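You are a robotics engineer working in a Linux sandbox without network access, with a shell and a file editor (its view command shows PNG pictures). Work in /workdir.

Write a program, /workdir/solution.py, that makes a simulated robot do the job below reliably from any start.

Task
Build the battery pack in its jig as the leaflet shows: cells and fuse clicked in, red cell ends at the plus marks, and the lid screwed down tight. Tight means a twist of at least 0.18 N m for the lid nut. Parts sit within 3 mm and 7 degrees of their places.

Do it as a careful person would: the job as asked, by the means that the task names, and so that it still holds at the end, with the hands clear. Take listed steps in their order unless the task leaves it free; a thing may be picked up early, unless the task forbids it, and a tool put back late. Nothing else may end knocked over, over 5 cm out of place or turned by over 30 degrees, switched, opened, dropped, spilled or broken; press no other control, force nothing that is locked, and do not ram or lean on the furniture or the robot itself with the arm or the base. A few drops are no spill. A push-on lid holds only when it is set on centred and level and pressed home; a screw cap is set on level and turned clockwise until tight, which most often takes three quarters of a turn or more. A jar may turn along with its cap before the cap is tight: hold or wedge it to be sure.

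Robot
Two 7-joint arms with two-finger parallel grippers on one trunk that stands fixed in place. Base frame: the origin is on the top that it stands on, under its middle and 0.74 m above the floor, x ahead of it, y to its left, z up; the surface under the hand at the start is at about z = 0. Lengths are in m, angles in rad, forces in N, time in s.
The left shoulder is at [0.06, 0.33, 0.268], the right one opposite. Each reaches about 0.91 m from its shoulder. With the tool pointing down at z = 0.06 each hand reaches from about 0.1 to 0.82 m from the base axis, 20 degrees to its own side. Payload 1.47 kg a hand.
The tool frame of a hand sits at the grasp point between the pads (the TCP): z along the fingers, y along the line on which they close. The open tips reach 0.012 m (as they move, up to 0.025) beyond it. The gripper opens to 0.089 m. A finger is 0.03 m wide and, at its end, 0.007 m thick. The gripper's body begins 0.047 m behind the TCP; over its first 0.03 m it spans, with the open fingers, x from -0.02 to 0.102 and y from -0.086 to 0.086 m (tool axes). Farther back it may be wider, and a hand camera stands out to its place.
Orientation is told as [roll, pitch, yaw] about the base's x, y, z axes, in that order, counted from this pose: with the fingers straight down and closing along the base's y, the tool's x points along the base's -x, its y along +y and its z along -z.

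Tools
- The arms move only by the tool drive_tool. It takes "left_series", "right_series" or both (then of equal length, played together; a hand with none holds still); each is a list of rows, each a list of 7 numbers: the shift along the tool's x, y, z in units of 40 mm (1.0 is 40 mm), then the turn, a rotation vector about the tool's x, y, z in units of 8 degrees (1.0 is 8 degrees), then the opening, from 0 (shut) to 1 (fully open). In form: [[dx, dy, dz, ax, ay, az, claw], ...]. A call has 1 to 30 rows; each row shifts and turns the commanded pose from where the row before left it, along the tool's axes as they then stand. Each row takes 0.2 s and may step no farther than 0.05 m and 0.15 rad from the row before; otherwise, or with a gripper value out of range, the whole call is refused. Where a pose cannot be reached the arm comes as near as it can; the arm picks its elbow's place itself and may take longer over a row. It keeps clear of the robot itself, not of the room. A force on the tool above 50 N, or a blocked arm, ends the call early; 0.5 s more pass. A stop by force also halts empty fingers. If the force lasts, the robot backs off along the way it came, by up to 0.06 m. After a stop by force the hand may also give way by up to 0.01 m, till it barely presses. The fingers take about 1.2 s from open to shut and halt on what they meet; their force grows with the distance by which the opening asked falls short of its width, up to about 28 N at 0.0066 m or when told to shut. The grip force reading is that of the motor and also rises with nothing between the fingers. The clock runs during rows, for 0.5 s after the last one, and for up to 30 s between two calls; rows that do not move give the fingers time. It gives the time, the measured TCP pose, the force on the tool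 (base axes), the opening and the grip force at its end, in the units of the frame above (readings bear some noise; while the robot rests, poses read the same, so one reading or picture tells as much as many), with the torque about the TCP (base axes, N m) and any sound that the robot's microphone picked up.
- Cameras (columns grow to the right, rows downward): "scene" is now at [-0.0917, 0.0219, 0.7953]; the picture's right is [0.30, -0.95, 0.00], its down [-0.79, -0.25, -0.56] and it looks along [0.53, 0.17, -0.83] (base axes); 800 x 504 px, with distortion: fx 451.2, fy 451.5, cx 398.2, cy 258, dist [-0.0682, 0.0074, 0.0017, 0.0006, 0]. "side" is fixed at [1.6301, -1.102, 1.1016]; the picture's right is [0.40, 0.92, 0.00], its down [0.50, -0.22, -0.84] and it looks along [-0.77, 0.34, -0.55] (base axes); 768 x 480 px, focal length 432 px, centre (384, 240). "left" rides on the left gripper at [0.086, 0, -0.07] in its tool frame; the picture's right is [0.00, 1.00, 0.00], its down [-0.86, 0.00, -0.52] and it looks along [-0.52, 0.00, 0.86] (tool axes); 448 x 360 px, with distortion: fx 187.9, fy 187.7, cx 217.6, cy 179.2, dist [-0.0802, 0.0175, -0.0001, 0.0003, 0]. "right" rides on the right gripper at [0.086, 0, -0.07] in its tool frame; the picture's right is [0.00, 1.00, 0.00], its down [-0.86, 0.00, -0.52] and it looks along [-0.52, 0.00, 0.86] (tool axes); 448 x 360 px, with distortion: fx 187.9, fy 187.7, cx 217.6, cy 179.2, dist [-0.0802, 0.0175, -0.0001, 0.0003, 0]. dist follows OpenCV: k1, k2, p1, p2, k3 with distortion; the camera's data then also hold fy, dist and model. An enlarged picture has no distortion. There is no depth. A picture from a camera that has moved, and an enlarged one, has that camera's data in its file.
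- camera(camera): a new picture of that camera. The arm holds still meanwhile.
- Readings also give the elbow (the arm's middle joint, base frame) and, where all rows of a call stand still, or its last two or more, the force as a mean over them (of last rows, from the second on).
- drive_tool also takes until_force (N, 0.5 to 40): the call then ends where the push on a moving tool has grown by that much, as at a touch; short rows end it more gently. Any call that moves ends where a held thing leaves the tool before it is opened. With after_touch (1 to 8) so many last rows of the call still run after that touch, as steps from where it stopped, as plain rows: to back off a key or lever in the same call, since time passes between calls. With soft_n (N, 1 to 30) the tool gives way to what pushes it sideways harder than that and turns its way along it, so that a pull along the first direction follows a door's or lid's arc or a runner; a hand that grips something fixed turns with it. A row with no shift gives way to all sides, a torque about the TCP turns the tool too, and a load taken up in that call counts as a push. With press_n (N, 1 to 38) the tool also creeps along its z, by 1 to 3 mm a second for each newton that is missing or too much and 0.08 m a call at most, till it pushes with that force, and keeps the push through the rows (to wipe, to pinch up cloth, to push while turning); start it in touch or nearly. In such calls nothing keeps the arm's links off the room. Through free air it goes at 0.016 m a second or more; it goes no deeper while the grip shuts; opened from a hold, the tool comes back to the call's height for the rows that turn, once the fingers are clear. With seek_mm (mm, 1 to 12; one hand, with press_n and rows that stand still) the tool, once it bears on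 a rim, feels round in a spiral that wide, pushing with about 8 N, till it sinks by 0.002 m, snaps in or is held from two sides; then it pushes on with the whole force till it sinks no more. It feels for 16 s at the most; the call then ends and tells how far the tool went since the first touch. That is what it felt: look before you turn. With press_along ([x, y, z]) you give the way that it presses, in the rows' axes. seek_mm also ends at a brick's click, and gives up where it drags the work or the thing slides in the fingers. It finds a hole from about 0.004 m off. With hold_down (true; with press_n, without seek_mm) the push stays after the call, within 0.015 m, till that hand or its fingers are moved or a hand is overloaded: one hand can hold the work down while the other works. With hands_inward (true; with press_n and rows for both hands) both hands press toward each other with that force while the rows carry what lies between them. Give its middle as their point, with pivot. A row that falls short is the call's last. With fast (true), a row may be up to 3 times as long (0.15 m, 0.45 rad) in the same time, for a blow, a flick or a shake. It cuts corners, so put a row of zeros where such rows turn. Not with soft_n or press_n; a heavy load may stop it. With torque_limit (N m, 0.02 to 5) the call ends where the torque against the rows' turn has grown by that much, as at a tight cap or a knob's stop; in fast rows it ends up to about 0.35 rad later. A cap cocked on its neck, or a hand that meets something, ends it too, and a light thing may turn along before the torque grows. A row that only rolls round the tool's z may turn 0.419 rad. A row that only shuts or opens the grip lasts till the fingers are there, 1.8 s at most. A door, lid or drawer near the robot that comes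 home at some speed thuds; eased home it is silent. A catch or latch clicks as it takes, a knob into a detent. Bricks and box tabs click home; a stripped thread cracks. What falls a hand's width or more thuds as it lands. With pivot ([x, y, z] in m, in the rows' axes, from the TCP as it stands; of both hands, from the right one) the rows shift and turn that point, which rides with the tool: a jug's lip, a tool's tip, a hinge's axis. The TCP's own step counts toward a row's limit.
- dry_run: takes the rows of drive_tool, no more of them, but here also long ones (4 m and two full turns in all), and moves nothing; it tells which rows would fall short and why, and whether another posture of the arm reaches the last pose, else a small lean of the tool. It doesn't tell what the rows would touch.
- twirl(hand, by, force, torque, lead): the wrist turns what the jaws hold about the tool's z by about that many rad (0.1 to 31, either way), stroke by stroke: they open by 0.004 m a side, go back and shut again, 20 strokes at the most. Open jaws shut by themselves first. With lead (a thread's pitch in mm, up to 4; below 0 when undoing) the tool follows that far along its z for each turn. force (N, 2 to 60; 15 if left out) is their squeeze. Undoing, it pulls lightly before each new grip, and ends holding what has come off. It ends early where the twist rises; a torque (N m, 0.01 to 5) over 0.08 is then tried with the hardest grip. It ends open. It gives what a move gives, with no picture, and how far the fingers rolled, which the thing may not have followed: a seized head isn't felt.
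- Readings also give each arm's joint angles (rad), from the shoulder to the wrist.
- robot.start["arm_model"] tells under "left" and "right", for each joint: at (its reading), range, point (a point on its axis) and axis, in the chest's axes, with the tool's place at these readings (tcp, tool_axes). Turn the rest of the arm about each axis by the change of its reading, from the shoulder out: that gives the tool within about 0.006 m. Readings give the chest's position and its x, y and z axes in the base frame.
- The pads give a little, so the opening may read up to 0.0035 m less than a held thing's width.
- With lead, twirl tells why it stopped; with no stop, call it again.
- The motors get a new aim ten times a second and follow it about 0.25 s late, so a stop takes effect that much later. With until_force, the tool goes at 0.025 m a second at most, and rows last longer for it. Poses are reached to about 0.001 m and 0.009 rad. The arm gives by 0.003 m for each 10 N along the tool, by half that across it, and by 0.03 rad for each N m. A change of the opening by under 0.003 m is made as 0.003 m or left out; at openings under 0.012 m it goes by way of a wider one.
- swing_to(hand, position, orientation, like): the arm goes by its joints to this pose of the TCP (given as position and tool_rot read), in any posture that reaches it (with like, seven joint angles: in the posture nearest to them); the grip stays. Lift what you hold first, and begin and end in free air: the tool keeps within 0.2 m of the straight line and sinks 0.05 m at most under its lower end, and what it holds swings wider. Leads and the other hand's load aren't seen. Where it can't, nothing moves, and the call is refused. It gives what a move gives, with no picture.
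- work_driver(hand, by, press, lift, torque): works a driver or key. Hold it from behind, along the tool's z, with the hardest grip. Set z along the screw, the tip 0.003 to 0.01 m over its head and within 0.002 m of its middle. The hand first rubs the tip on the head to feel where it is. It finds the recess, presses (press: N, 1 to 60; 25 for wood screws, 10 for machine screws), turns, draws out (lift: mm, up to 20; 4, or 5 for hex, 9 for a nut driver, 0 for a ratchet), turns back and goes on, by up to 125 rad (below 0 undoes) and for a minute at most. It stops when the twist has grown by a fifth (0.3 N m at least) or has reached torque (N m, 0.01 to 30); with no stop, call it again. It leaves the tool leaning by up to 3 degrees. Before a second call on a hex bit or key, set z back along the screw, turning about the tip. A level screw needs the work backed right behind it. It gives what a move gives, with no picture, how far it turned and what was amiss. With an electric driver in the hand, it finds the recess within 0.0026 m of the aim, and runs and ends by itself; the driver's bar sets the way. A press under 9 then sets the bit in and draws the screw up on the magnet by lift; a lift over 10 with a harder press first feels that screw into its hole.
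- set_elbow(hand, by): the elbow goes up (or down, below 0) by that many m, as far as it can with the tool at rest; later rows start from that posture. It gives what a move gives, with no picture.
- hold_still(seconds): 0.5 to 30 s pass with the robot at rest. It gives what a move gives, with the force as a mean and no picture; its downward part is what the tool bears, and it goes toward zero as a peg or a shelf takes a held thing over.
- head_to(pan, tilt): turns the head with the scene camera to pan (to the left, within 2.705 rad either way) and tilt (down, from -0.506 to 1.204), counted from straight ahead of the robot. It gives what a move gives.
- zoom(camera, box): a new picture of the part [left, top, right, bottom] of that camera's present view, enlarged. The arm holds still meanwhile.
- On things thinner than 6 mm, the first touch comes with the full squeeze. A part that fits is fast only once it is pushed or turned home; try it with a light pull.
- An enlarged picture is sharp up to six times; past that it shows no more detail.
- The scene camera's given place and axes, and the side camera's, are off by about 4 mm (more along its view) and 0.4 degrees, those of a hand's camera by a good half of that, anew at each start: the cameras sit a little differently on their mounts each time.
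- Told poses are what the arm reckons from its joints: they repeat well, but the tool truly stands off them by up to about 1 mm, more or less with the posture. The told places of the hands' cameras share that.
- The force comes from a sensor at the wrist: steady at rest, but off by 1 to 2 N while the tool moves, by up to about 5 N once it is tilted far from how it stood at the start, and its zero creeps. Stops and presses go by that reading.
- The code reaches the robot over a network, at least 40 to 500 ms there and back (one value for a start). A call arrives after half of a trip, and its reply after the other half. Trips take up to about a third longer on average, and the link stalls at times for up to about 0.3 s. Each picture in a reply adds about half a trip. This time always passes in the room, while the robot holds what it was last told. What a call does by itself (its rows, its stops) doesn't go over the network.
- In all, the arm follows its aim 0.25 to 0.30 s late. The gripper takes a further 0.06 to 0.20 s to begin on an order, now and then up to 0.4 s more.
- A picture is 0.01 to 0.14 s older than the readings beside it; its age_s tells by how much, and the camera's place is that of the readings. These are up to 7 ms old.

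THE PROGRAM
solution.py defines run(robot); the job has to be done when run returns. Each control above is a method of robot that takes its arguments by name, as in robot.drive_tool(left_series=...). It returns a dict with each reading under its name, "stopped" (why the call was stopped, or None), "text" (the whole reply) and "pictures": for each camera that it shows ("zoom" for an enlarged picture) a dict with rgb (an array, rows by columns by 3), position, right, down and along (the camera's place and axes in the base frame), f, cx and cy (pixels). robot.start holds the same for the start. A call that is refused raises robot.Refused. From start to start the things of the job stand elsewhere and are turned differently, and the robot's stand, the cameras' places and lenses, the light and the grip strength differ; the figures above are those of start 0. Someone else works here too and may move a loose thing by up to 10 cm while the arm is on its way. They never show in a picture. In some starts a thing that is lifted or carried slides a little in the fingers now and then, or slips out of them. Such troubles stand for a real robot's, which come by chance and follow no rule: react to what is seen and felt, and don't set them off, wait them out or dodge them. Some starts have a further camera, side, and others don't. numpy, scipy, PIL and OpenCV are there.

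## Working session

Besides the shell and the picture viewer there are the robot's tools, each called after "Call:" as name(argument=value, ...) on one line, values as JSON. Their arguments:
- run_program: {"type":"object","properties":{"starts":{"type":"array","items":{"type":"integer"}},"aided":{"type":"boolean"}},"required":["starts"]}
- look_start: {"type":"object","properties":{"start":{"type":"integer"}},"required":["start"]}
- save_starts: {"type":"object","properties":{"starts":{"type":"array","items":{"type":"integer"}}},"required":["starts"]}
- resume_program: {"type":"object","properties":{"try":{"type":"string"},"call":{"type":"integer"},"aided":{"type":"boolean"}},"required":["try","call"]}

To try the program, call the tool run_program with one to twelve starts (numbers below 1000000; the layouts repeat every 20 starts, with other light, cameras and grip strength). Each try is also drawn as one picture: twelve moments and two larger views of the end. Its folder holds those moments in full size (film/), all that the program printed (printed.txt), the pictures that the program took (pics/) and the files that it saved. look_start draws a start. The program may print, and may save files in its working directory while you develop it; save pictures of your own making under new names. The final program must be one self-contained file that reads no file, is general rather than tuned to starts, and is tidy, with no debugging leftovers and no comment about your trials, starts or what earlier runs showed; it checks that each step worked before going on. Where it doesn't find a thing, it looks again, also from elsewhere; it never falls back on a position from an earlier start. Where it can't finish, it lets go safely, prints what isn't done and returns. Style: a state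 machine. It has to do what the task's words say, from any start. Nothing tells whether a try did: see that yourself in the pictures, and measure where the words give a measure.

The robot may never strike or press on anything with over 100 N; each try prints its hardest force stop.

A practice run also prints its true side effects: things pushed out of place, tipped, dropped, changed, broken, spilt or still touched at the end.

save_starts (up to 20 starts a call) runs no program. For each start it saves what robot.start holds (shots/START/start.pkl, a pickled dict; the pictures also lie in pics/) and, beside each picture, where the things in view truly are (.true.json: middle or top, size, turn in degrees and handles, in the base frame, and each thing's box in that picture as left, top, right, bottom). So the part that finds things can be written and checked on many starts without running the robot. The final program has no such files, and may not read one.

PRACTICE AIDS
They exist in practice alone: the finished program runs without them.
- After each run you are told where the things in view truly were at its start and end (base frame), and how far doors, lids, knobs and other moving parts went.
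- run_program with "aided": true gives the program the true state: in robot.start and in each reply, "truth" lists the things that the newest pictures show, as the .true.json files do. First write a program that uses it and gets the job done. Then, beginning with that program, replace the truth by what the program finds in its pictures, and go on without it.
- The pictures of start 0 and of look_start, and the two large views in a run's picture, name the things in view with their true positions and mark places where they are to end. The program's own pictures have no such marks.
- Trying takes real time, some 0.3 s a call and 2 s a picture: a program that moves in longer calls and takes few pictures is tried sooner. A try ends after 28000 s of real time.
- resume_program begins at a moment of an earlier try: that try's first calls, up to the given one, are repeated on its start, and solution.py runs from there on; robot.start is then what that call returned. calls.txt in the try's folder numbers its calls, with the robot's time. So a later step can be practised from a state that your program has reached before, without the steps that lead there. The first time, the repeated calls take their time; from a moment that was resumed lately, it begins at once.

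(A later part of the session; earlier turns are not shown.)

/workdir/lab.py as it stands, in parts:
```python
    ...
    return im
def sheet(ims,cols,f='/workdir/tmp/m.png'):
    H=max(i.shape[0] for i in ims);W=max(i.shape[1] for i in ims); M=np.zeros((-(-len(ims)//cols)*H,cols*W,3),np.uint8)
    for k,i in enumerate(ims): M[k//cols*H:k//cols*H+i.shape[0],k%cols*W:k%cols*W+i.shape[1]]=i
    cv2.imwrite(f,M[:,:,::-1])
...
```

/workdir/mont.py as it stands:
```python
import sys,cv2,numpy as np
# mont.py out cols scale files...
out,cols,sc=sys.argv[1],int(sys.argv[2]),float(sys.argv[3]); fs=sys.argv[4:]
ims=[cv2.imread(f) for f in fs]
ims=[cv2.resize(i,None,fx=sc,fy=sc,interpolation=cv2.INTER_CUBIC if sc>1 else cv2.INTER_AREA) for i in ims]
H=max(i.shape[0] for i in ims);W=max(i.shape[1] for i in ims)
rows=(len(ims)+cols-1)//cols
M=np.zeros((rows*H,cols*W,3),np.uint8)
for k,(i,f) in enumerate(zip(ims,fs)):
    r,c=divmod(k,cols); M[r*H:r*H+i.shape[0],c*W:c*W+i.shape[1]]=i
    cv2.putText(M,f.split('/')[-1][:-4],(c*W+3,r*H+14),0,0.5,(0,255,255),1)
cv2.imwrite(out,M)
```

Call:
run_program(starts=[44,45,46,47,48,49,50,51,52,53,54,55], aided=false)

```text
start 44: the program ran to its end; ended at 1568 s after 891 calls; force stops 0; side effects: none; picture: runs/047_start44/film.png
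truly, at the start (base frame, m): protection board middle [0.232, 0.105, 0.023], turned -180.0 degrees; output module middle [0.213, 0.185, 0.019], turned -180.0 degrees; battery case lid middle [0.487, 0.3, 0.031], turned -180.0 degrees; pack cell middle [0.747, 0.335, 0.017], turned -90.0 degrees; pack cell middle [0.747, 0.298, 0.017], turned 90.0 degrees; pack cell middle [0.747, 0.261, 0.017], turned 90.0 degrees; pack cell middle [0.747, 0.224, 0.017], turned -90.0 degrees; pack cell middle [0.747, 0.187, 0.017], turned 90.0 degrees; pack cell middle [0.747, 0.15, 0.017], turned -90.0 degrees; pack cell middle [0.747, 0.113, 0.017], turned -90.0 degrees; pack cell middle [0.747, 0.076, 0.017], turned 90.0 degrees; lid nut middle [0.242, 0.33, 0.016], turned -180.0 degrees; lid nut middle [0.18, 0.33, 0.016], turned -180.0 degrees; lid nut middle [0.242, 0.265, 0.016], turned -180.0 degrees; lid nut middle [0.18, 0.265, 0.016], turned -180.0 degrees; battery pack leaflet middle [0.44, -0.107, 0.133], turned -176.0 degrees
truly, at the end (base frame, m): protection board middle [0.349, 0.15, 0.024], turned 180.0 degrees; output module middle [0.302, 0.151, 0.023], turned -179.0 degrees; battery case lid middle [0.476, 0.151, 0.05], turned 180.0 degrees; pack cell middle [0.384, 0.151, 0.023], turned -180.0 degrees; pack cell middle [0.417, 0.151, 0.023], turned -180.0 degrees; pack cell middle [0.45, 0.151, 0.023], turned 180.0 degrees; pack cell middle [0.516, 0.151, 0.023], turned -180.0 degrees; pack cell middle [0.582, 0.151, 0.023], turned -180.0 degrees; pack cell middle [0.615, 0.151, 0.023], turned 180.0 degrees; pack cell middle [0.549, 0.151, 0.023], turned -180.0 degrees; pack cell middle [0.483, 0.151, 0.023], turned -180.0 degrees; pack fuse middle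 [0.32, 0.172, 0.024], turned -180.0 degrees; lid nut middle [0.653, 0.117, 0.045], turned -169.0 degrees; lid nut middle [0.301, 0.117, 0.045], turned 156.0 degrees; lid nut middle [0.301, 0.185, 0.045], turned 141.0 degrees; lid nut middle [0.653, 0.185, 0.045], turned -160.0 degrees
The pack is built.

start 45: the program ran to its end; ended at 1847 s after 957 calls; force stops 0; side effects: none; picture: runs/047_start45/film.png
truly, at the start (base frame, m): protection board middle [0.232, 0.105, 0.023], turned 180.0 degrees; output module middle [0.213, 0.185, 0.019], turned -180.0 degrees; battery case lid middle [0.487, 0.3, 0.031], turned -180.0 degrees; pack cell middle [0.747, 0.334, 0.017], turned -90.0 degrees; pack cell middle [0.747, 0.297, 0.017], turned 90.0 degrees; pack cell middle [0.747, 0.26, 0.017], turned 90.0 degrees; pack cell middle [0.747, 0.223, 0.017], turned -90.0 degrees; pack cell middle [0.747, 0.186, 0.017], turned 90.0 degrees; pack cell middle [0.747, 0.149, 0.017], turned -90.0 degrees; pack cell middle [0.747, 0.112, 0.017], turned -90.0 degrees; pack cell middle [0.747, 0.075, 0.017], turned 90.0 degrees; pack fuse middle [0.167, 0.105, 0.02], turned -180.0 degrees; lid nut middle [0.242, 0.33, 0.016], turned -180.0 degrees; lid nut middle [0.18, 0.33, 0.016], turned -180.0 degrees; lid nut middle [0.242, 0.265, 0.016], turned -180.0 degrees; lid nut middle [0.18, 0.265, 0.016], turned -180.0 degrees
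truly, at the end (base frame, m): protection board middle [0.349, 0.15, 0.024], turned -180.0 degrees; output module middle [0.302, 0.151, 0.023], turned -180.0 degrees; battery case lid middle [0.477, 0.152, 0.05], turned 180.0 degrees; pack cell middle [0.384, 0.151, 0.023], turned 180.0 degrees; pack cell middle [0.417, 0.151, 0.023], turned 180.0 degrees; pack cell middle [0.45, 0.151, 0.023], turned 180.0 degrees; pack cell middle [0.516, 0.151, 0.023], turned -180.0 degrees; pack cell middle [0.582, 0.151, 0.023], turned 180.0 degrees; pack cell middle [0.615, 0.151, 0.023], turned -180.0 degrees; pack cell middle [0.549, 0.151, 0.024], turned -180.0 degrees; pack cell middle [0.483, 0.151, 0.023], turned -180.0 degrees; pack fuse middle [0.32, 0.172, 0.024], turned 180.0 degrees; lid nut middle [0.653, 0.117, 0.045], turned 175.0 degrees; lid nut middle [0.301, 0.117, 0.045], turned 135.0 degrees; lid nut middle [0.301, 0.185, 0.045], turned -146.0 degrees; lid nut middle [0.653, 0.185, 0.045], turned -142.0 degrees
step 13: the part slipped out of the fingers
step 16: the part slipped out of the fingers
step 16: the hand did not get where it should: out of reach
step 16: the hand did not get where it should: out of reach
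The pack is built.

start 46: the program ran to its end; ended at 1401 s after 840 calls; force stops 0; side effects: none; picture: runs/047_start46/film.png
truly, at the start (base frame, m): protection board middle [0.232, 0.105, 0.023], turned 180.0 degrees; output module middle [0.213, 0.185, 0.019], turned -180.0 degrees; battery case lid middle [0.487, 0.3, 0.031], turned -180.0 degrees; pack cell middle [0.747, 0.334, 0.017], turned -90.0 degrees; pack cell middle [0.747, 0.297, 0.017], turned 90.0 degrees; pack cell middle [0.747, 0.26, 0.017], turned 90.0 degrees; pack cell middle [0.747, 0.223, 0.017], turned -90.0 degrees; pack cell middle [0.747, 0.186, 0.017], turned 90.0 degrees; pack cell middle [0.747, 0.149, 0.017], turned -90.0 degrees; pack cell middle [0.747, 0.112, 0.017], turned -90.0 degrees; pack cell middle [0.747, 0.075, 0.017], turned 90.0 degrees; pack fuse middle [0.167, 0.105, 0.02], turned -180.0 degrees; lid nut middle [0.242, 0.33, 0.016], turned -180.0 degrees; lid nut middle [0.18, 0.33, 0.016], turned -180.0 degrees; lid nut middle [0.242, 0.265, 0.016], turned -180.0 degrees; lid nut middle [0.18, 0.265, 0.016], turned -180.0 degrees
truly, at the end (base frame, m): protection board middle [0.349, 0.15, 0.024], turned -180.0 degrees; output module middle [0.302, 0.15, 0.023], turned -179.0 degrees; battery case lid middle [0.477, 0.15, 0.05], turned 180.0 degrees; pack cell middle [0.384, 0.15, 0.023], turned -180.0 degrees; pack cell middle [0.417, 0.15, 0.023], turned 180.0 degrees; pack cell middle [0.45, 0.15, 0.023], turned 180.0 degrees; pack cell middle [0.516, 0.15, 0.023], turned 180.0 degrees; pack cell middle [0.582, 0.15, 0.023], turned 180.0 degrees; pack cell middle [0.615, 0.15, 0.023], turned -179.0 degrees; pack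 cell middle [0.549, 0.15, 0.024], turned 180.0 degrees; pack cell middle [0.483, 0.15, 0.023], turned 180.0 degrees; pack fuse middle [0.32, 0.171, 0.024], turned -180.0 degrees; lid nut middle [0.653, 0.116, 0.045], turned 156.0 degrees; lid nut middle [0.301, 0.116, 0.045], turned 156.0 degrees; lid nut middle [0.301, 0.184, 0.045], turned 136.0 degrees; lid nut middle [0.653, 0.184, 0.045], turned -124.0 degrees
The pack is built.

start 47: the program ran to its end; ended at 1337 s after 804 calls; force stops 0; side effects: none; picture: runs/047_start47/film.png
truly, at the start (base frame, m): protection board middle [0.232, 0.105, 0.023], turned -180.0 degrees; output module middle [0.213, 0.185, 0.019], turned -180.0 degrees; battery case lid middle [0.487, 0.3, 0.031], turned -180.0 degrees; pack cell middle [0.747, 0.335, 0.017], turned -90.0 degrees; pack cell middle [0.747, 0.298, 0.017], turned 90.0 degrees; pack cell middle [0.747, 0.261, 0.017], turned 90.0 degrees; pack cell middle [0.747, 0.224, 0.017], turned -90.0 degrees; pack cell middle [0.747, 0.187, 0.017], turned 90.0 degrees; pack cell middle [0.747, 0.15, 0.017], turned -90.0 degrees; pack cell middle [0.747, 0.113, 0.017], turned -90.0 degrees; pack cell middle [0.747, 0.076, 0.017], turned 90.0 degrees; lid nut middle [0.242, 0.33, 0.016], turned -180.0 degrees; lid nut middle [0.18, 0.33, 0.016], turned -180.0 degrees; lid nut middle [0.242, 0.265, 0.016], turned -180.0 degrees; lid nut middle [0.18, 0.265, 0.016], turned -180.0 degrees; battery pack leaflet middle [0.477, -0.104, 0.133], turned 178.0 degrees
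truly, at the end (base frame, m): protection board middle [0.349, 0.151, 0.024], turned 180.0 degrees; output module middle [0.302, 0.15, 0.023], turned -180.0 degrees; battery case lid middle [0.477, 0.151, 0.05], turned -180.0 degrees; pack cell middle [0.384, 0.151, 0.023], turned 180.0 degrees; pack cell middle [0.417, 0.151, 0.024], turned 180.0 degrees; pack cell middle [0.45, 0.151, 0.024], turned -180.0 degrees; pack cell middle [0.516, 0.151, 0.023], turned -180.0 degrees; pack cell middle [0.549, 0.151, 0.023], turned 180.0 degrees; pack cell middle [0.615, 0.151, 0.023], turned -180.0 degrees; pack cell middle [0.582, 0.151, 0.023], turned -180.0 degrees; pack cell middle [0.483, 0.151, 0.023], turned -180.0 degrees; pack fuse middle [0.32, 0.172, 0.024], turned 180.0 degrees; lid nut middle [0.653, 0.117, 0.045], turned 166.0 degrees; lid nut middle [0.301, 0.117, 0.045], turned 153.0 degrees; lid nut middle [0.301, 0.185, 0.045], turned -139.0 degrees; lid nut middle [0.653, 0.185, 0.045], turned 148.0 degrees
The pack is built.

start 48: the program ran to its end; ended at 1435 s after 844 calls; force stops 0; side effects: none; picture: runs/047_start48/film.png
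truly, at the start (base frame, m): protection board middle [0.232, 0.105, 0.023], turned 180.0 degrees; output module middle [0.213, 0.185, 0.019], turned -180.0 degrees; battery case lid middle [0.487, 0.3, 0.031], turned -180.0 degrees; pack cell middle [0.747, 0.334, 0.017], turned -90.0 degrees; pack cell middle [0.747, 0.297, 0.017], turned 90.0 degrees; pack cell middle [0.747, 0.26, 0.017], turned 90.0 degrees; pack cell middle [0.747, 0.223, 0.017], turned -90.0 degrees; pack cell middle [0.747, 0.186, 0.017], turned 90.0 degrees; pack cell middle [0.747, 0.149, 0.017], turned -90.0 degrees; pack cell middle [0.747, 0.112, 0.017], turned -90.0 degrees; pack cell middle [0.747, 0.075, 0.017], turned 90.0 degrees; lid nut middle [0.242, 0.33, 0.016], turned -180.0 degrees; lid nut middle [0.18, 0.33, 0.016], turned -180.0 degrees; lid nut middle [0.242, 0.265, 0.016], turned -180.0 degrees; lid nut middle [0.18, 0.265, 0.016], turned -180.0 degrees; battery pack leaflet middle [0.516, -0.099, 0.133], turned 177.0 degrees
truly, at the end (base frame, m): protection board middle [0.349, 0.151, 0.024], turned -180.0 degrees; output module middle [0.303, 0.151, 0.023], turned -180.0 degrees; battery case lid middle [0.477, 0.152, 0.05], turned 180.0 degrees; pack cell middle [0.384, 0.151, 0.023], turned 180.0 degrees; pack cell middle [0.417, 0.151, 0.023], turned 180.0 degrees; pack cell middle [0.45, 0.151, 0.023], turned 180.0 degrees; pack cell middle [0.516, 0.151, 0.023], turned -180.0 degrees; pack cell middle [0.582, 0.151, 0.023], turned 180.0 degrees; pack cell middle [0.615, 0.151, 0.023], turned 180.0 degrees; pack cell middle [0.549, 0.151, 0.024], turned 180.0 degrees; pack cell middle [0.483, 0.151, 0.023], turned 180.0 degrees; pack fuse middle [0.32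, 0.172, 0.024], turned 180.0 degrees; lid nut middle [0.653, 0.117, 0.045], turned 137.0 degrees; lid nut middle [0.301, 0.117, 0.045], turned -174.0 degrees; lid nut middle [0.301, 0.185, 0.045], turned -129.0 degrees; lid nut middle [0.653, 0.185, 0.045], turned -165.0 degrees
The pack is built.

start 49: the program ran to its end; ended at 1400 s after 858 calls; force stops 0; side effects: none; picture: runs/047_start49/film.png
truly, at the start (base frame, m): protection board middle [0.232, 0.105, 0.023], turned 180.0 degrees; output module middle [0.213, 0.185, 0.019], turned -180.0 degrees; battery case lid middle [0.487, 0.3, 0.031], turned -180.0 degrees; pack cell middle [0.747, 0.334, 0.017], turned -90.0 degrees; pack cell middle [0.747, 0.297, 0.017], turned 90.0 degrees; pack cell middle [0.747, 0.26, 0.017], turned 90.0 degrees; pack cell middle [0.747, 0.223, 0.017], turned -90.0 degrees; pack cell middle [0.747, 0.186, 0.017], turned 90.0 degrees; pack cell middle [0.747, 0.149, 0.017], turned -90.0 degrees; pack cell middle [0.747, 0.112, 0.017], turned -90.0 degrees; pack cell middle [0.747, 0.075, 0.017], turned 90.0 degrees; pack fuse middle [0.167, 0.105, 0.02], turned -180.0 degrees; lid nut middle [0.242, 0.33, 0.016], turned -180.0 degrees; lid nut middle [0.18, 0.33, 0.016], turned -180.0 degrees; lid nut middle [0.242, 0.265, 0.016], turned -180.0 degrees; lid nut middle [0.18, 0.265, 0.016], turned -180.0 degrees
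truly, at the end (base frame, m): protection board middle [0.349, 0.151, 0.024], turned 180.0 degrees; output module middle [0.303, 0.151, 0.023], turned 180.0 degrees; battery case lid middle [0.477, 0.151, 0.05], turned 180.0 degrees; pack cell middle [0.384, 0.151, 0.024], turned -180.0 degrees; pack cell middle [0.417, 0.151, 0.023], turned 180.0 degrees; pack cell middle [0.45, 0.151, 0.023], turned 180.0 degrees; pack cell middle [0.516, 0.151, 0.023], turned -180.0 degrees; pack cell middle [0.549, 0.151, 0.024], turned 180.0 degrees; pack cell middle [0.615, 0.151, 0.023], turned 180.0 degrees; pack cell middle [0.582, 0.151, 0.023], turned -180.0 degrees; pack cell middle [0.483, 0.151, 0.023], turned 180.0 degrees; pack fuse middle [0.321, 0.172, 0.024], turned 180.0 degrees; lid nut middle [0.653, 0.117, 0.045], turned -178.0 degrees; lid nut middle [0.301, 0.117, 0.045], turned 152.0 degrees; lid nut middle [0.301, 0.185, 0.045], turned -141.0 degrees; lid nut middle [0.653, 0.185, 0.045], turned -176.0 degrees
The pack is built.

start 50: the program ran to its end; ended at 1689 s after 827 calls; force stops 0; side effects: none; picture: runs/047_start50/film.png
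truly, at the start (base frame, m): protection board middle [0.232, 0.105, 0.023], turned 180.0 degrees; output module middle [0.213, 0.185, 0.019], turned -180.0 degrees; battery case lid middle [0.487, 0.3, 0.031], turned -180.0 degrees; pack cell middle [0.747, 0.334, 0.017], turned -90.0 degrees; pack cell middle [0.747, 0.297, 0.017], turned 90.0 degrees; pack cell middle [0.747, 0.26, 0.017], turned 90.0 degrees; pack cell middle [0.747, 0.223, 0.017], turned -90.0 degrees; pack cell middle [0.747, 0.186, 0.017], turned 90.0 degrees; pack cell middle [0.747, 0.149, 0.017], turned -90.0 degrees; pack cell middle [0.747, 0.112, 0.017], turned -90.0 degrees; pack cell middle [0.747, 0.075, 0.017], turned 90.0 degrees; pack fuse middle [0.167, 0.105, 0.02], turned -180.0 degrees; lid nut middle [0.242, 0.33, 0.016], turned -180.0 degrees; lid nut middle [0.18, 0.33, 0.016], turned -180.0 degrees; lid nut middle [0.242, 0.265, 0.016], turned -180.0 degrees; lid nut middle [0.18, 0.265, 0.016], turned -180.0 degrees
truly, at the end (base frame, m): protection board middle [0.349, 0.15, 0.024], turned -180.0 degrees; output module middle [0.303, 0.15, 0.023], turned -180.0 degrees; battery case lid middle [0.477, 0.151, 0.05], turned 180.0 degrees; pack cell middle [0.384, 0.15, 0.023], turned -180.0 degrees; pack cell middle [0.417, 0.15, 0.023], turned -180.0 degrees; pack cell middle [0.45, 0.151, 0.023], turned -180.0 degrees; pack cell middle [0.516, 0.151, 0.023], turned -180.0 degrees; pack cell middle [0.549, 0.151, 0.023], turned -180.0 degrees; pack cell middle [0.615, 0.151, 0.023], turned 180.0 degrees; pack cell middle [0.582, 0.151, 0.023], turned -180.0 degrees; pack cell middle [0.483, 0.151, 0.023], turned 180.0 degrees; pack fuse middle [0.32, 0.171,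 0.024], turned -180.0 degrees; lid nut middle [0.653, 0.117, 0.045], turned 139.0 degrees; lid nut middle [0.301, 0.116, 0.045], turned 138.0 degrees; lid nut middle [0.301, 0.184, 0.045], turned 138.0 degrees; lid nut middle [0.653, 0.185, 0.045], turned -148.0 degrees
The pack is built.

start 51: the program ran to its end; ended at 1369 s after 843 calls; force stops 0; side effects: none; picture: runs/047_start51/film.png
truly, at the start (base frame, m): protection board middle [0.232, 0.105, 0.023], turned 180.0 degrees; output module middle [0.213, 0.185, 0.019], turned -180.0 degrees; battery case lid middle [0.487, 0.3, 0.031], turned -180.0 degrees; pack cell middle [0.747, 0.334, 0.017], turned -90.0 degrees; pack cell middle [0.747, 0.297, 0.017], turned 90.0 degrees; pack cell middle [0.747, 0.26, 0.017], turned 90.0 degrees; pack cell middle [0.747, 0.223, 0.017], turned -90.0 degrees; pack cell middle [0.747, 0.186, 0.017], turned 90.0 degrees; pack cell middle [0.747, 0.149, 0.017], turned -90.0 degrees; pack cell middle [0.747, 0.112, 0.017], turned -90.0 degrees; pack cell middle [0.747, 0.075, 0.017], turned 90.0 degrees; pack fuse middle [0.167, 0.105, 0.02], turned -180.0 degrees; lid nut middle [0.242, 0.33, 0.016], turned -180.0 degrees; lid nut middle [0.18, 0.33, 0.016], turned -180.0 degrees; lid nut middle [0.242, 0.265, 0.016], turned -180.0 degrees; lid nut middle [0.18, 0.265, 0.016], turned -180.0 degrees
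truly, at the end (base frame, m): protection board middle [0.349, 0.151, 0.024], turned -180.0 degrees; output module middle [0.303, 0.151, 0.023], turned -180.0 degrees; battery case lid middle [0.478, 0.15, 0.05], turned 180.0 degrees; pack cell middle [0.384, 0.151, 0.023], turned 180.0 degrees; pack cell middle [0.417, 0.151, 0.024], turned 180.0 degrees; pack cell middle [0.45, 0.151, 0.023], turned 180.0 degrees; pack cell middle [0.516, 0.151, 0.023], turned 180.0 degrees; pack cell middle [0.582, 0.151, 0.024], turned 180.0 degrees; pack cell middle [0.615, 0.151, 0.023], turned 180.0 degrees; pack cell middle [0.549, 0.151, 0.023], turned 180.0 degrees; pack cell middle [0.483, 0.151, 0.023], turned 180.0 degrees; pack fuse middle [0.32, 0.172, 0.024], turned 180.0 degrees; lid nut middle [0.653, 0.117, 0.045], turned -170.0 degrees; lid nut middle [0.301, 0.117, 0.045], turned 152.0 degrees; lid nut middle [0.301, 0.185, 0.045], turned -130.0 degrees; lid nut middle [0.653, 0.185, 0.045], turned -168.0 degrees
The pack is built.

start 52: the program ran to its end; ended at 1333 s after 810 calls; force stops 0; side effects: none; picture: runs/047_start52/film.png
truly, at the start (base frame, m): protection board middle [0.232, 0.105, 0.023], turned -180.0 degrees; output module middle [0.213, 0.185, 0.019], turned -180.0 degrees; battery case lid middle [0.487, 0.3, 0.031], turned -180.0 degrees; pack cell middle [0.747, 0.335, 0.017], turned -90.0 degrees; pack cell middle [0.747, 0.298, 0.017], turned 90.0 degrees; pack cell middle [0.747, 0.261, 0.017], turned 90.0 degrees; pack cell middle [0.747, 0.224, 0.017], turned -90.0 degrees; pack cell middle [0.747, 0.187, 0.017], turned 90.0 degrees; pack cell middle [0.747, 0.15, 0.017], turned -90.0 degrees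; pack cell middle [0.747, 0.113, 0.017], turned -90.0 degrees; pack cell middle [0.747, 0.076, 0.017], turned 90.0 degrees; pack fuse middle [0.167, 0.105, 0.02], turned -180.0 degrees; lid nut middle [0.242, 0.33, 0.016], turned -180.0 degrees; lid nut middle [0.18, 0.33, 0.016], turned -180.0 degrees; lid nut middle [0.242, 0.265, 0.016], turned -180.0 degrees; lid nut middle [0.18, 0.265, 0.016], turned -180.0 degrees
truly, at the end (base frame, m): protection board middle [0.349, 0.15, 0.024], turned 180.0 degrees; output module middle [0.303, 0.15, 0.023], turned -180.0 degrees; battery case lid middle [0.476, 0.151, 0.05], turned 180.0 degrees; pack cell middle [0.384, 0.151, 0.024], turned 179.0 degrees; pack cell middle [0.417, 0.151, 0.024], turned 180.0 degrees; pack cell middle [0.45, 0.151, 0.023], turned -180.0 degrees; pack cell middle [0.516, 0.151, 0.024], turned 180.0 degrees; pack cell middle [0.549, 0.151, 0.023], turned 180.0 degrees; pack cell middle [0.615, 0.151, 0.023], turned -180.0 degrees; pack cell middle [0.582, 0.151, 0.023], turned -180.0 degrees; pack cell middle [0.483, 0.151, 0.023], turned -180.0 degrees; pack fuse middle [0.321, 0.172, 0.024], turned 180.0 degrees; lid nut middle [0.653, 0.117, 0.045], turned -171.0 degrees; lid nut middle [0.301, 0.117, 0.045], turned -179.0 degrees; lid nut middle [0.301, 0.185, 0.045], turned -131.0 degrees; lid nut middle [0.653, 0.185, 0.045], turned -177.0 degrees
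The pack is built.

start 53: the program ran to its end; ended at 1627 s after 885 calls; force stops 0; side effects: none; picture: runs/047_start53/film.png
truly, at the start (base frame, m): protection board middle [0.232, 0.105, 0.023], turned -180.0 degrees; output module middle [0.213, 0.185, 0.019], turned -180.0 degrees; battery case lid middle [0.487, 0.3, 0.031], turned -180.0 degrees; pack cell middle [0.747, 0.335, 0.017], turned -90.0 degrees; pack cell middle [0.747, 0.298, 0.017], turned 90.0 degrees; pack cell middle [0.747, 0.261, 0.017], turned 90.0 degrees; pack cell middle [0.747, 0.224, 0.017], turned -90.0 degrees; pack cell middle [0.747, 0.187, 0.017], turned 90.0 degrees; pack cell middle [0.747, 0.15, 0.017], turned -90.0 degrees; pack cell middle [0.747, 0.113, 0.017], turned -90.0 degrees; pack cell middle [0.747, 0.076, 0.017], turned 90.0 degrees; lid nut middle [0.242, 0.33, 0.016], turned -180.0 degrees; lid nut middle [0.18, 0.33, 0.016], turned -180.0 degrees; lid nut middle [0.242, 0.265, 0.016], turned -180.0 degrees; lid nut middle [0.18, 0.265, 0.016], turned -180.0 degrees; battery pack leaflet middle [0.516, -0.113, 0.133], turned -178.0 degrees
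truly, at the end (base frame, m): protection board middle [0.349, 0.151, 0.024], turned 180.0 degrees; output module middle [0.303, 0.151, 0.023], turned -180.0 degrees; battery case lid middle [0.476, 0.151, 0.05], turned 180.0 degrees; pack cell middle [0.384, 0.151, 0.023], turned 180.0 degrees; pack cell middle [0.417, 0.151, 0.023], turned 180.0 degrees; pack cell middle [0.45, 0.151, 0.023], turned 179.0 degrees; pack cell middle [0.516, 0.151, 0.023], turned 180.0 degrees; pack cell middle [0.549, 0.151, 0.023], turned 180.0 degrees; pack cell middle [0.615, 0.151, 0.023], turned -180.0 degrees; pack cell middle [0.582, 0.151, 0.023], turned -180.0 degrees; pack cell middle [0.483, 0.151, 0.024], turned -180.0 degrees; pack fuse middle [0.32, 0.172, 0.024], turned 180.0 degrees; lid nut middle [0.653, 0.117, 0.045], turned -180.0 degrees; lid nut middle [0.301, 0.117, 0.045], turned 136.0 degrees; lid nut middle [0.301, 0.185, 0.045], turned -132.0 degrees; lid nut middle [0.653, 0.185, 0.045], turned 178.0 degrees
The pack is built.

start 54: the program ran to its end; ended at 1507 s after 892 calls; force stops 0; side effects: none; picture: runs/047_start54/film.png
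truly, at the start (base frame, m): protection board middle [0.232, 0.105, 0.023], turned 180.0 degrees; output module middle [0.213, 0.185, 0.019], turned -180.0 degrees; battery case lid middle [0.487, 0.3, 0.031], turned -180.0 degrees; pack cell middle [0.747, 0.334, 0.017], turned -90.0 degrees; pack cell middle [0.747, 0.297, 0.017], turned 90.0 degrees; pack cell middle [0.747, 0.26, 0.017], turned 90.0 degrees; pack cell middle [0.747, 0.223, 0.017], turned -90.0 degrees; pack cell middle [0.747, 0.186, 0.017], turned 90.0 degrees; pack cell middle [0.747, 0.149, 0.017], turned -90.0 degrees; pack cell middle [0.747, 0.112, 0.017], turned -90.0 degrees; pack cell middle [0.747, 0.075, 0.017], turned 90.0 degrees; lid nut middle [0.242, 0.33, 0.016], turned -180.0 degrees; lid nut middle [0.18, 0.33, 0.016], turned -180.0 degrees; lid nut middle [0.242, 0.265, 0.016], turned -180.0 degrees; lid nut middle [0.18, 0.265, 0.016], turned -180.0 degrees; battery pack leaflet middle [0.439, -0.075, 0.133], turned 180.0 degrees
truly, at the end (base frame, m): protection board middle [0.349, 0.151, 0.024], turned 180.0 degrees; output module middle [0.303, 0.151, 0.023], turned 180.0 degrees; battery case lid middle [0.476, 0.151, 0.05], turned 180.0 degrees; pack cell middle [0.384, 0.151, 0.023], turned 180.0 degrees; pack cell middle [0.417, 0.151, 0.024], turned 179.0 degrees; pack cell middle [0.45, 0.151, 0.023], turned 180.0 degrees; pack cell middle [0.516, 0.151, 0.023], turned 180.0 degrees; pack cell middle [0.549, 0.151, 0.023], turned 180.0 degrees; pack cell middle [0.615, 0.151, 0.023], turned -180.0 degrees; pack cell middle [0.582, 0.151, 0.023], turned -180.0 degrees; pack cell middle [0.483, 0.151, 0.023], turned 180.0 degrees; pack fuse middle [0.32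, 0.172, 0.024], turned 180.0 degrees; lid nut middle [0.653, 0.117, 0.045], turned 146.0 degrees; lid nut middle [0.301, 0.117, 0.045], turned -175.0 degrees; lid nut middle [0.301, 0.185, 0.045], turned -132.0 degrees; lid nut middle [0.653, 0.185, 0.045], turned -159.0 degrees
The pack is built.

start 55: the program ran to its end; ended at 1507 s after 879 calls; force stops 0; side effects: none; picture: runs/047_start55/film.png
truly, at the start (base frame, m): protection board middle [0.232, 0.105, 0.023], turned 180.0 degrees; output module middle [0.213, 0.185, 0.019], turned -180.0 degrees; battery case lid middle [0.487, 0.3, 0.031], turned -180.0 degrees; pack cell middle [0.747, 0.334, 0.017], turned -90.0 degrees; pack cell middle [0.747, 0.297, 0.017], turned 90.0 degrees; pack cell middle [0.747, 0.26, 0.017], turned 90.0 degrees; pack cell middle [0.747, 0.223, 0.017], turned -90.0 degrees; pack cell middle [0.747, 0.186, 0.017], turned 90.0 degrees; pack cell middle [0.747, 0.149, 0.017], turned -90.0 degrees; pack cell middle [0.747, 0.112, 0.017], turned -90.0 degrees; pack cell middle [0.747, 0.075, 0.017], turned 90.0 degrees; pack fuse middle [0.167, 0.105, 0.02], turned -180.0 degrees; lid nut middle [0.242, 0.33, 0.016], turned -180.0 degrees; lid nut middle [0.18, 0.33, 0.016], turned -180.0 degrees; lid nut middle [0.242, 0.265, 0.016], turned -180.0 degrees; lid nut middle [0.18, 0.265, 0.016], turned -180.0 degrees
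truly, at the end (base frame, m): protection board middle [0.348, 0.15, 0.024], turned 180.0 degrees; output module middle [0.302, 0.151, 0.023], turned 180.0 degrees; battery case lid middle [0.477, 0.15, 0.05], turned 180.0 degrees; pack cell middle [0.384, 0.151, 0.023], turned 179.0 degrees; pack cell middle [0.417, 0.15, 0.023], turned 180.0 degrees; pack cell middle [0.45, 0.15, 0.023], turned -180.0 degrees; pack cell middle [0.516, 0.15, 0.023], turned 180.0 degrees; pack cell middle [0.582, 0.15, 0.023], turned 180.0 degrees; pack cell middle [0.615, 0.15, 0.023], turned 180.0 degrees; pack cell middle [0.549, 0.15, 0.023], turned 179.0 degrees; pack cell middle [0.483, 0.15, 0.023], turned 180.0 degrees; pack fuse middle [0.319, 0.172, 0.024], turned 180.0 degrees; lid nut middle [0.652, 0.116, 0.045], turned -173.0 degrees; lid nut middle [0.3, 0.117, 0.045], turned 155.0 degrees; lid nut middle [0.301, 0.185, 0.045], turned 133.0 degrees; lid nut middle [0.653, 0.184, 0.045], turned -166.0 degrees
step 15: the part slipped out of the fingers
The pack is built.
```

```bash
cd /workdir && python3 - <<'EOF'
import glob,cv2,numpy as np
ims=[]
for s in range(44,56):
    fs=sorted(glob.glob(f'runs/047_start{s}/film/*.png')); im=cv2.imread(fs[-2]); h,w=im.shape[:2]
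    zs=sorted(glob.glob(f'runs/047_start{s}/pics/*_zoom.png'),key=lambda f:int(f.split('/')[-1].split('_')[0]))
    im=cv2.resize(cv2.imread(zs[-1]),(336,270)); cv2.putText(im,str(s),(4,18),0,0.6,(0,255,255),2); ims.append(im)
cv2.imwrite('tmp/m.png',np.vstack([np.hstack(ims[k:k+4]) for k in (0,4,8)]))
EOF
awk '$4!="drive_tool" && $4!="dry_run"{printf "%s:%s:%s ", $1,int($2),$4}' runs/047_start45/calls.txt | tr ' ' '\n' | awk -F: '$2>1400' | tr '\n' ' '; echo; P=runs/047_start45/pics; ls $P/*_zoom.png | xargs -n1 basename | sed 's/_zoom.png//' | sort -n | tail -32 | tr '\n' ' '; python3 mont.py tmp/m2.png 6 0.5 $(ls $P/*_zoom.png | sort -t/ -k4 -n | tail -30)
```

```text
803:1427:twirl 806:1432:swing_to 808:1434:zoom 811:1440:zoom 813:1442:zoom 825:1465:swing_to 828:1470:zoom 830:1472:zoom 832:1474:zoom 834:1476:zoom 836:1478:zoom 838:1480:zoom 841:1514:zoom 846:1524:swing_to 849:1528:zoom 851:1530:zoom 853:1532:zoom 855:1534:zoom 857:1536:zoom 859:1538:zoom 862:1572:zoom 867:1581:swing_to 870:1585:zoom 872:1587:zoom 874:1589:zoom 876:1591:zoom 878:1593:zoom 880:1595:zoom 883:1632:zoom 885:1634:zoom 910:1674:zoom 912:1676:zoom 930:1704:zoom 944:1724:zoom 948:1796:twirl 949:1834:twirl 952:1840:swing_to 954:1842:zoom 
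843 853 866 869 871 887 889 891 893 895 897 900 908 910 912 915 917 919 922 930 932 934 936 938 940 944 946 971 973 991 1006 1017 
```

View /workdir/tmp/m.png

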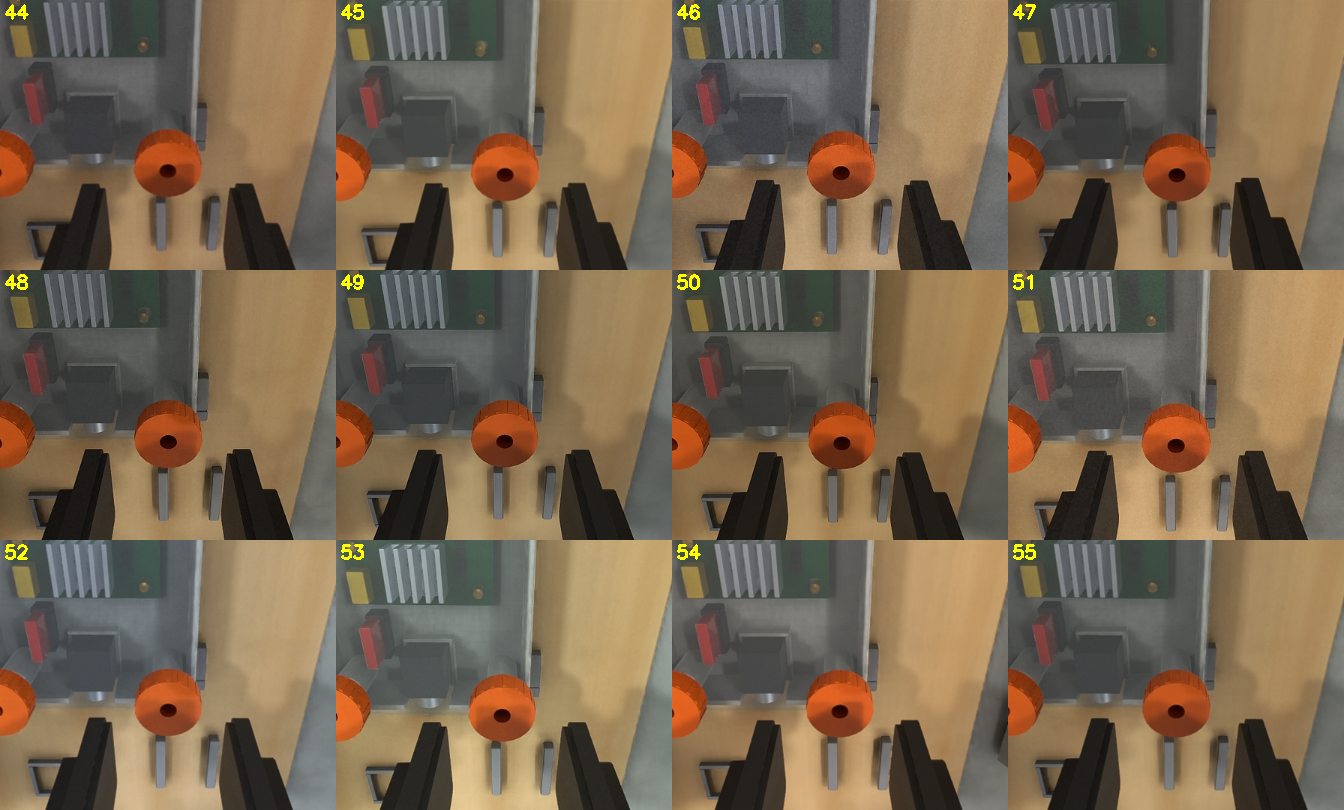

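View /workdir/tmp/m2.png

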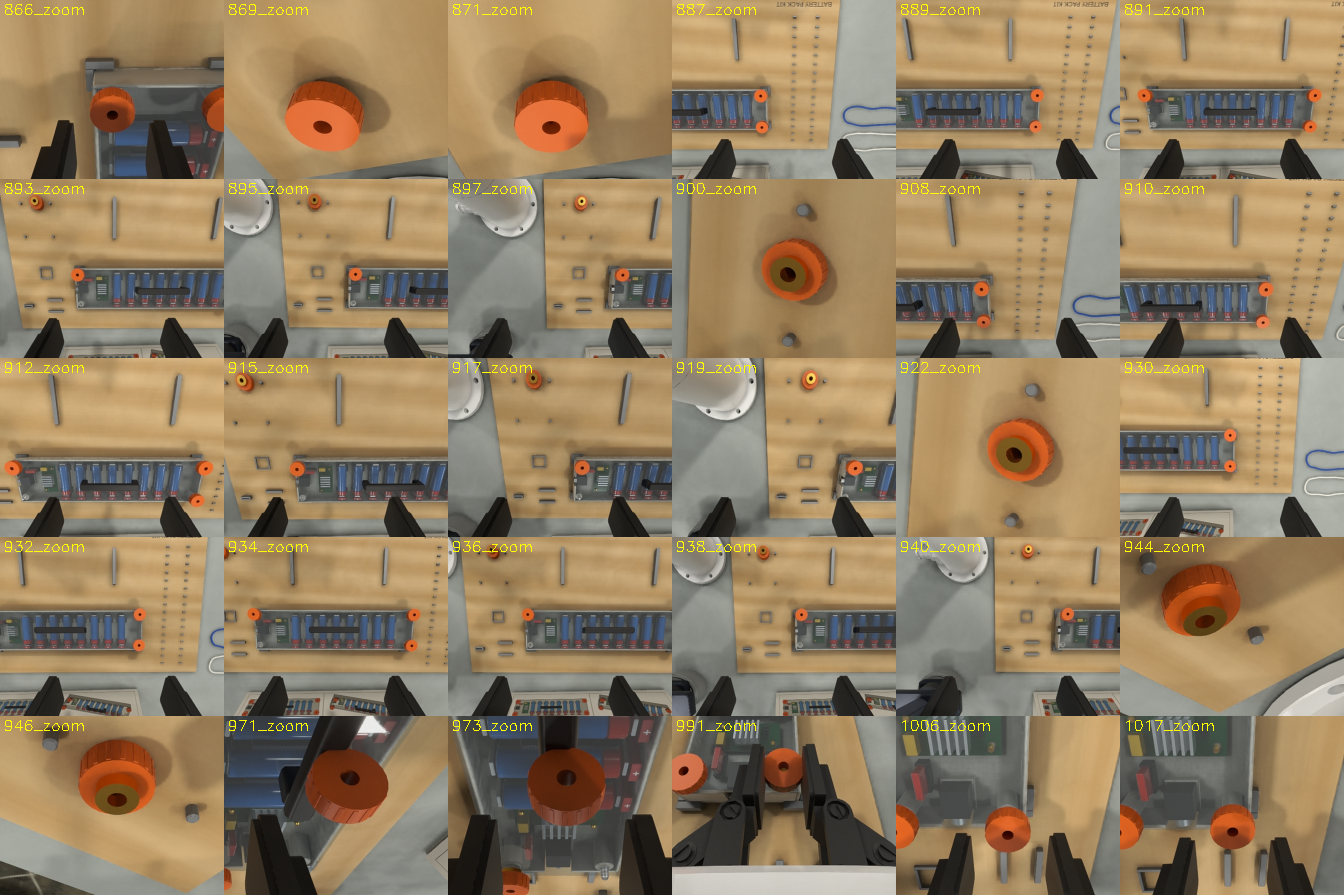

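```bash
cd /workdir && cmp solution.py runs/047_start55/solution.py && cmp solution.py tmp/final_c.py && echo "solution.py is the tallied file"; grep -n "^import\|^from" solution.py; grep -ci "truth\|pickle\|debug\|open(" solution.py
```

```text
solution.py is the tallied file
9:import copy
10:import itertools
11:from dataclasses import dataclass
12:from functools import cache, cached_property
14:import cv2
15:import numpy as np
16:from scipy.ndimage import gaussian_filter1d
17:from scipy.spatial.transform import Rotation
0
```

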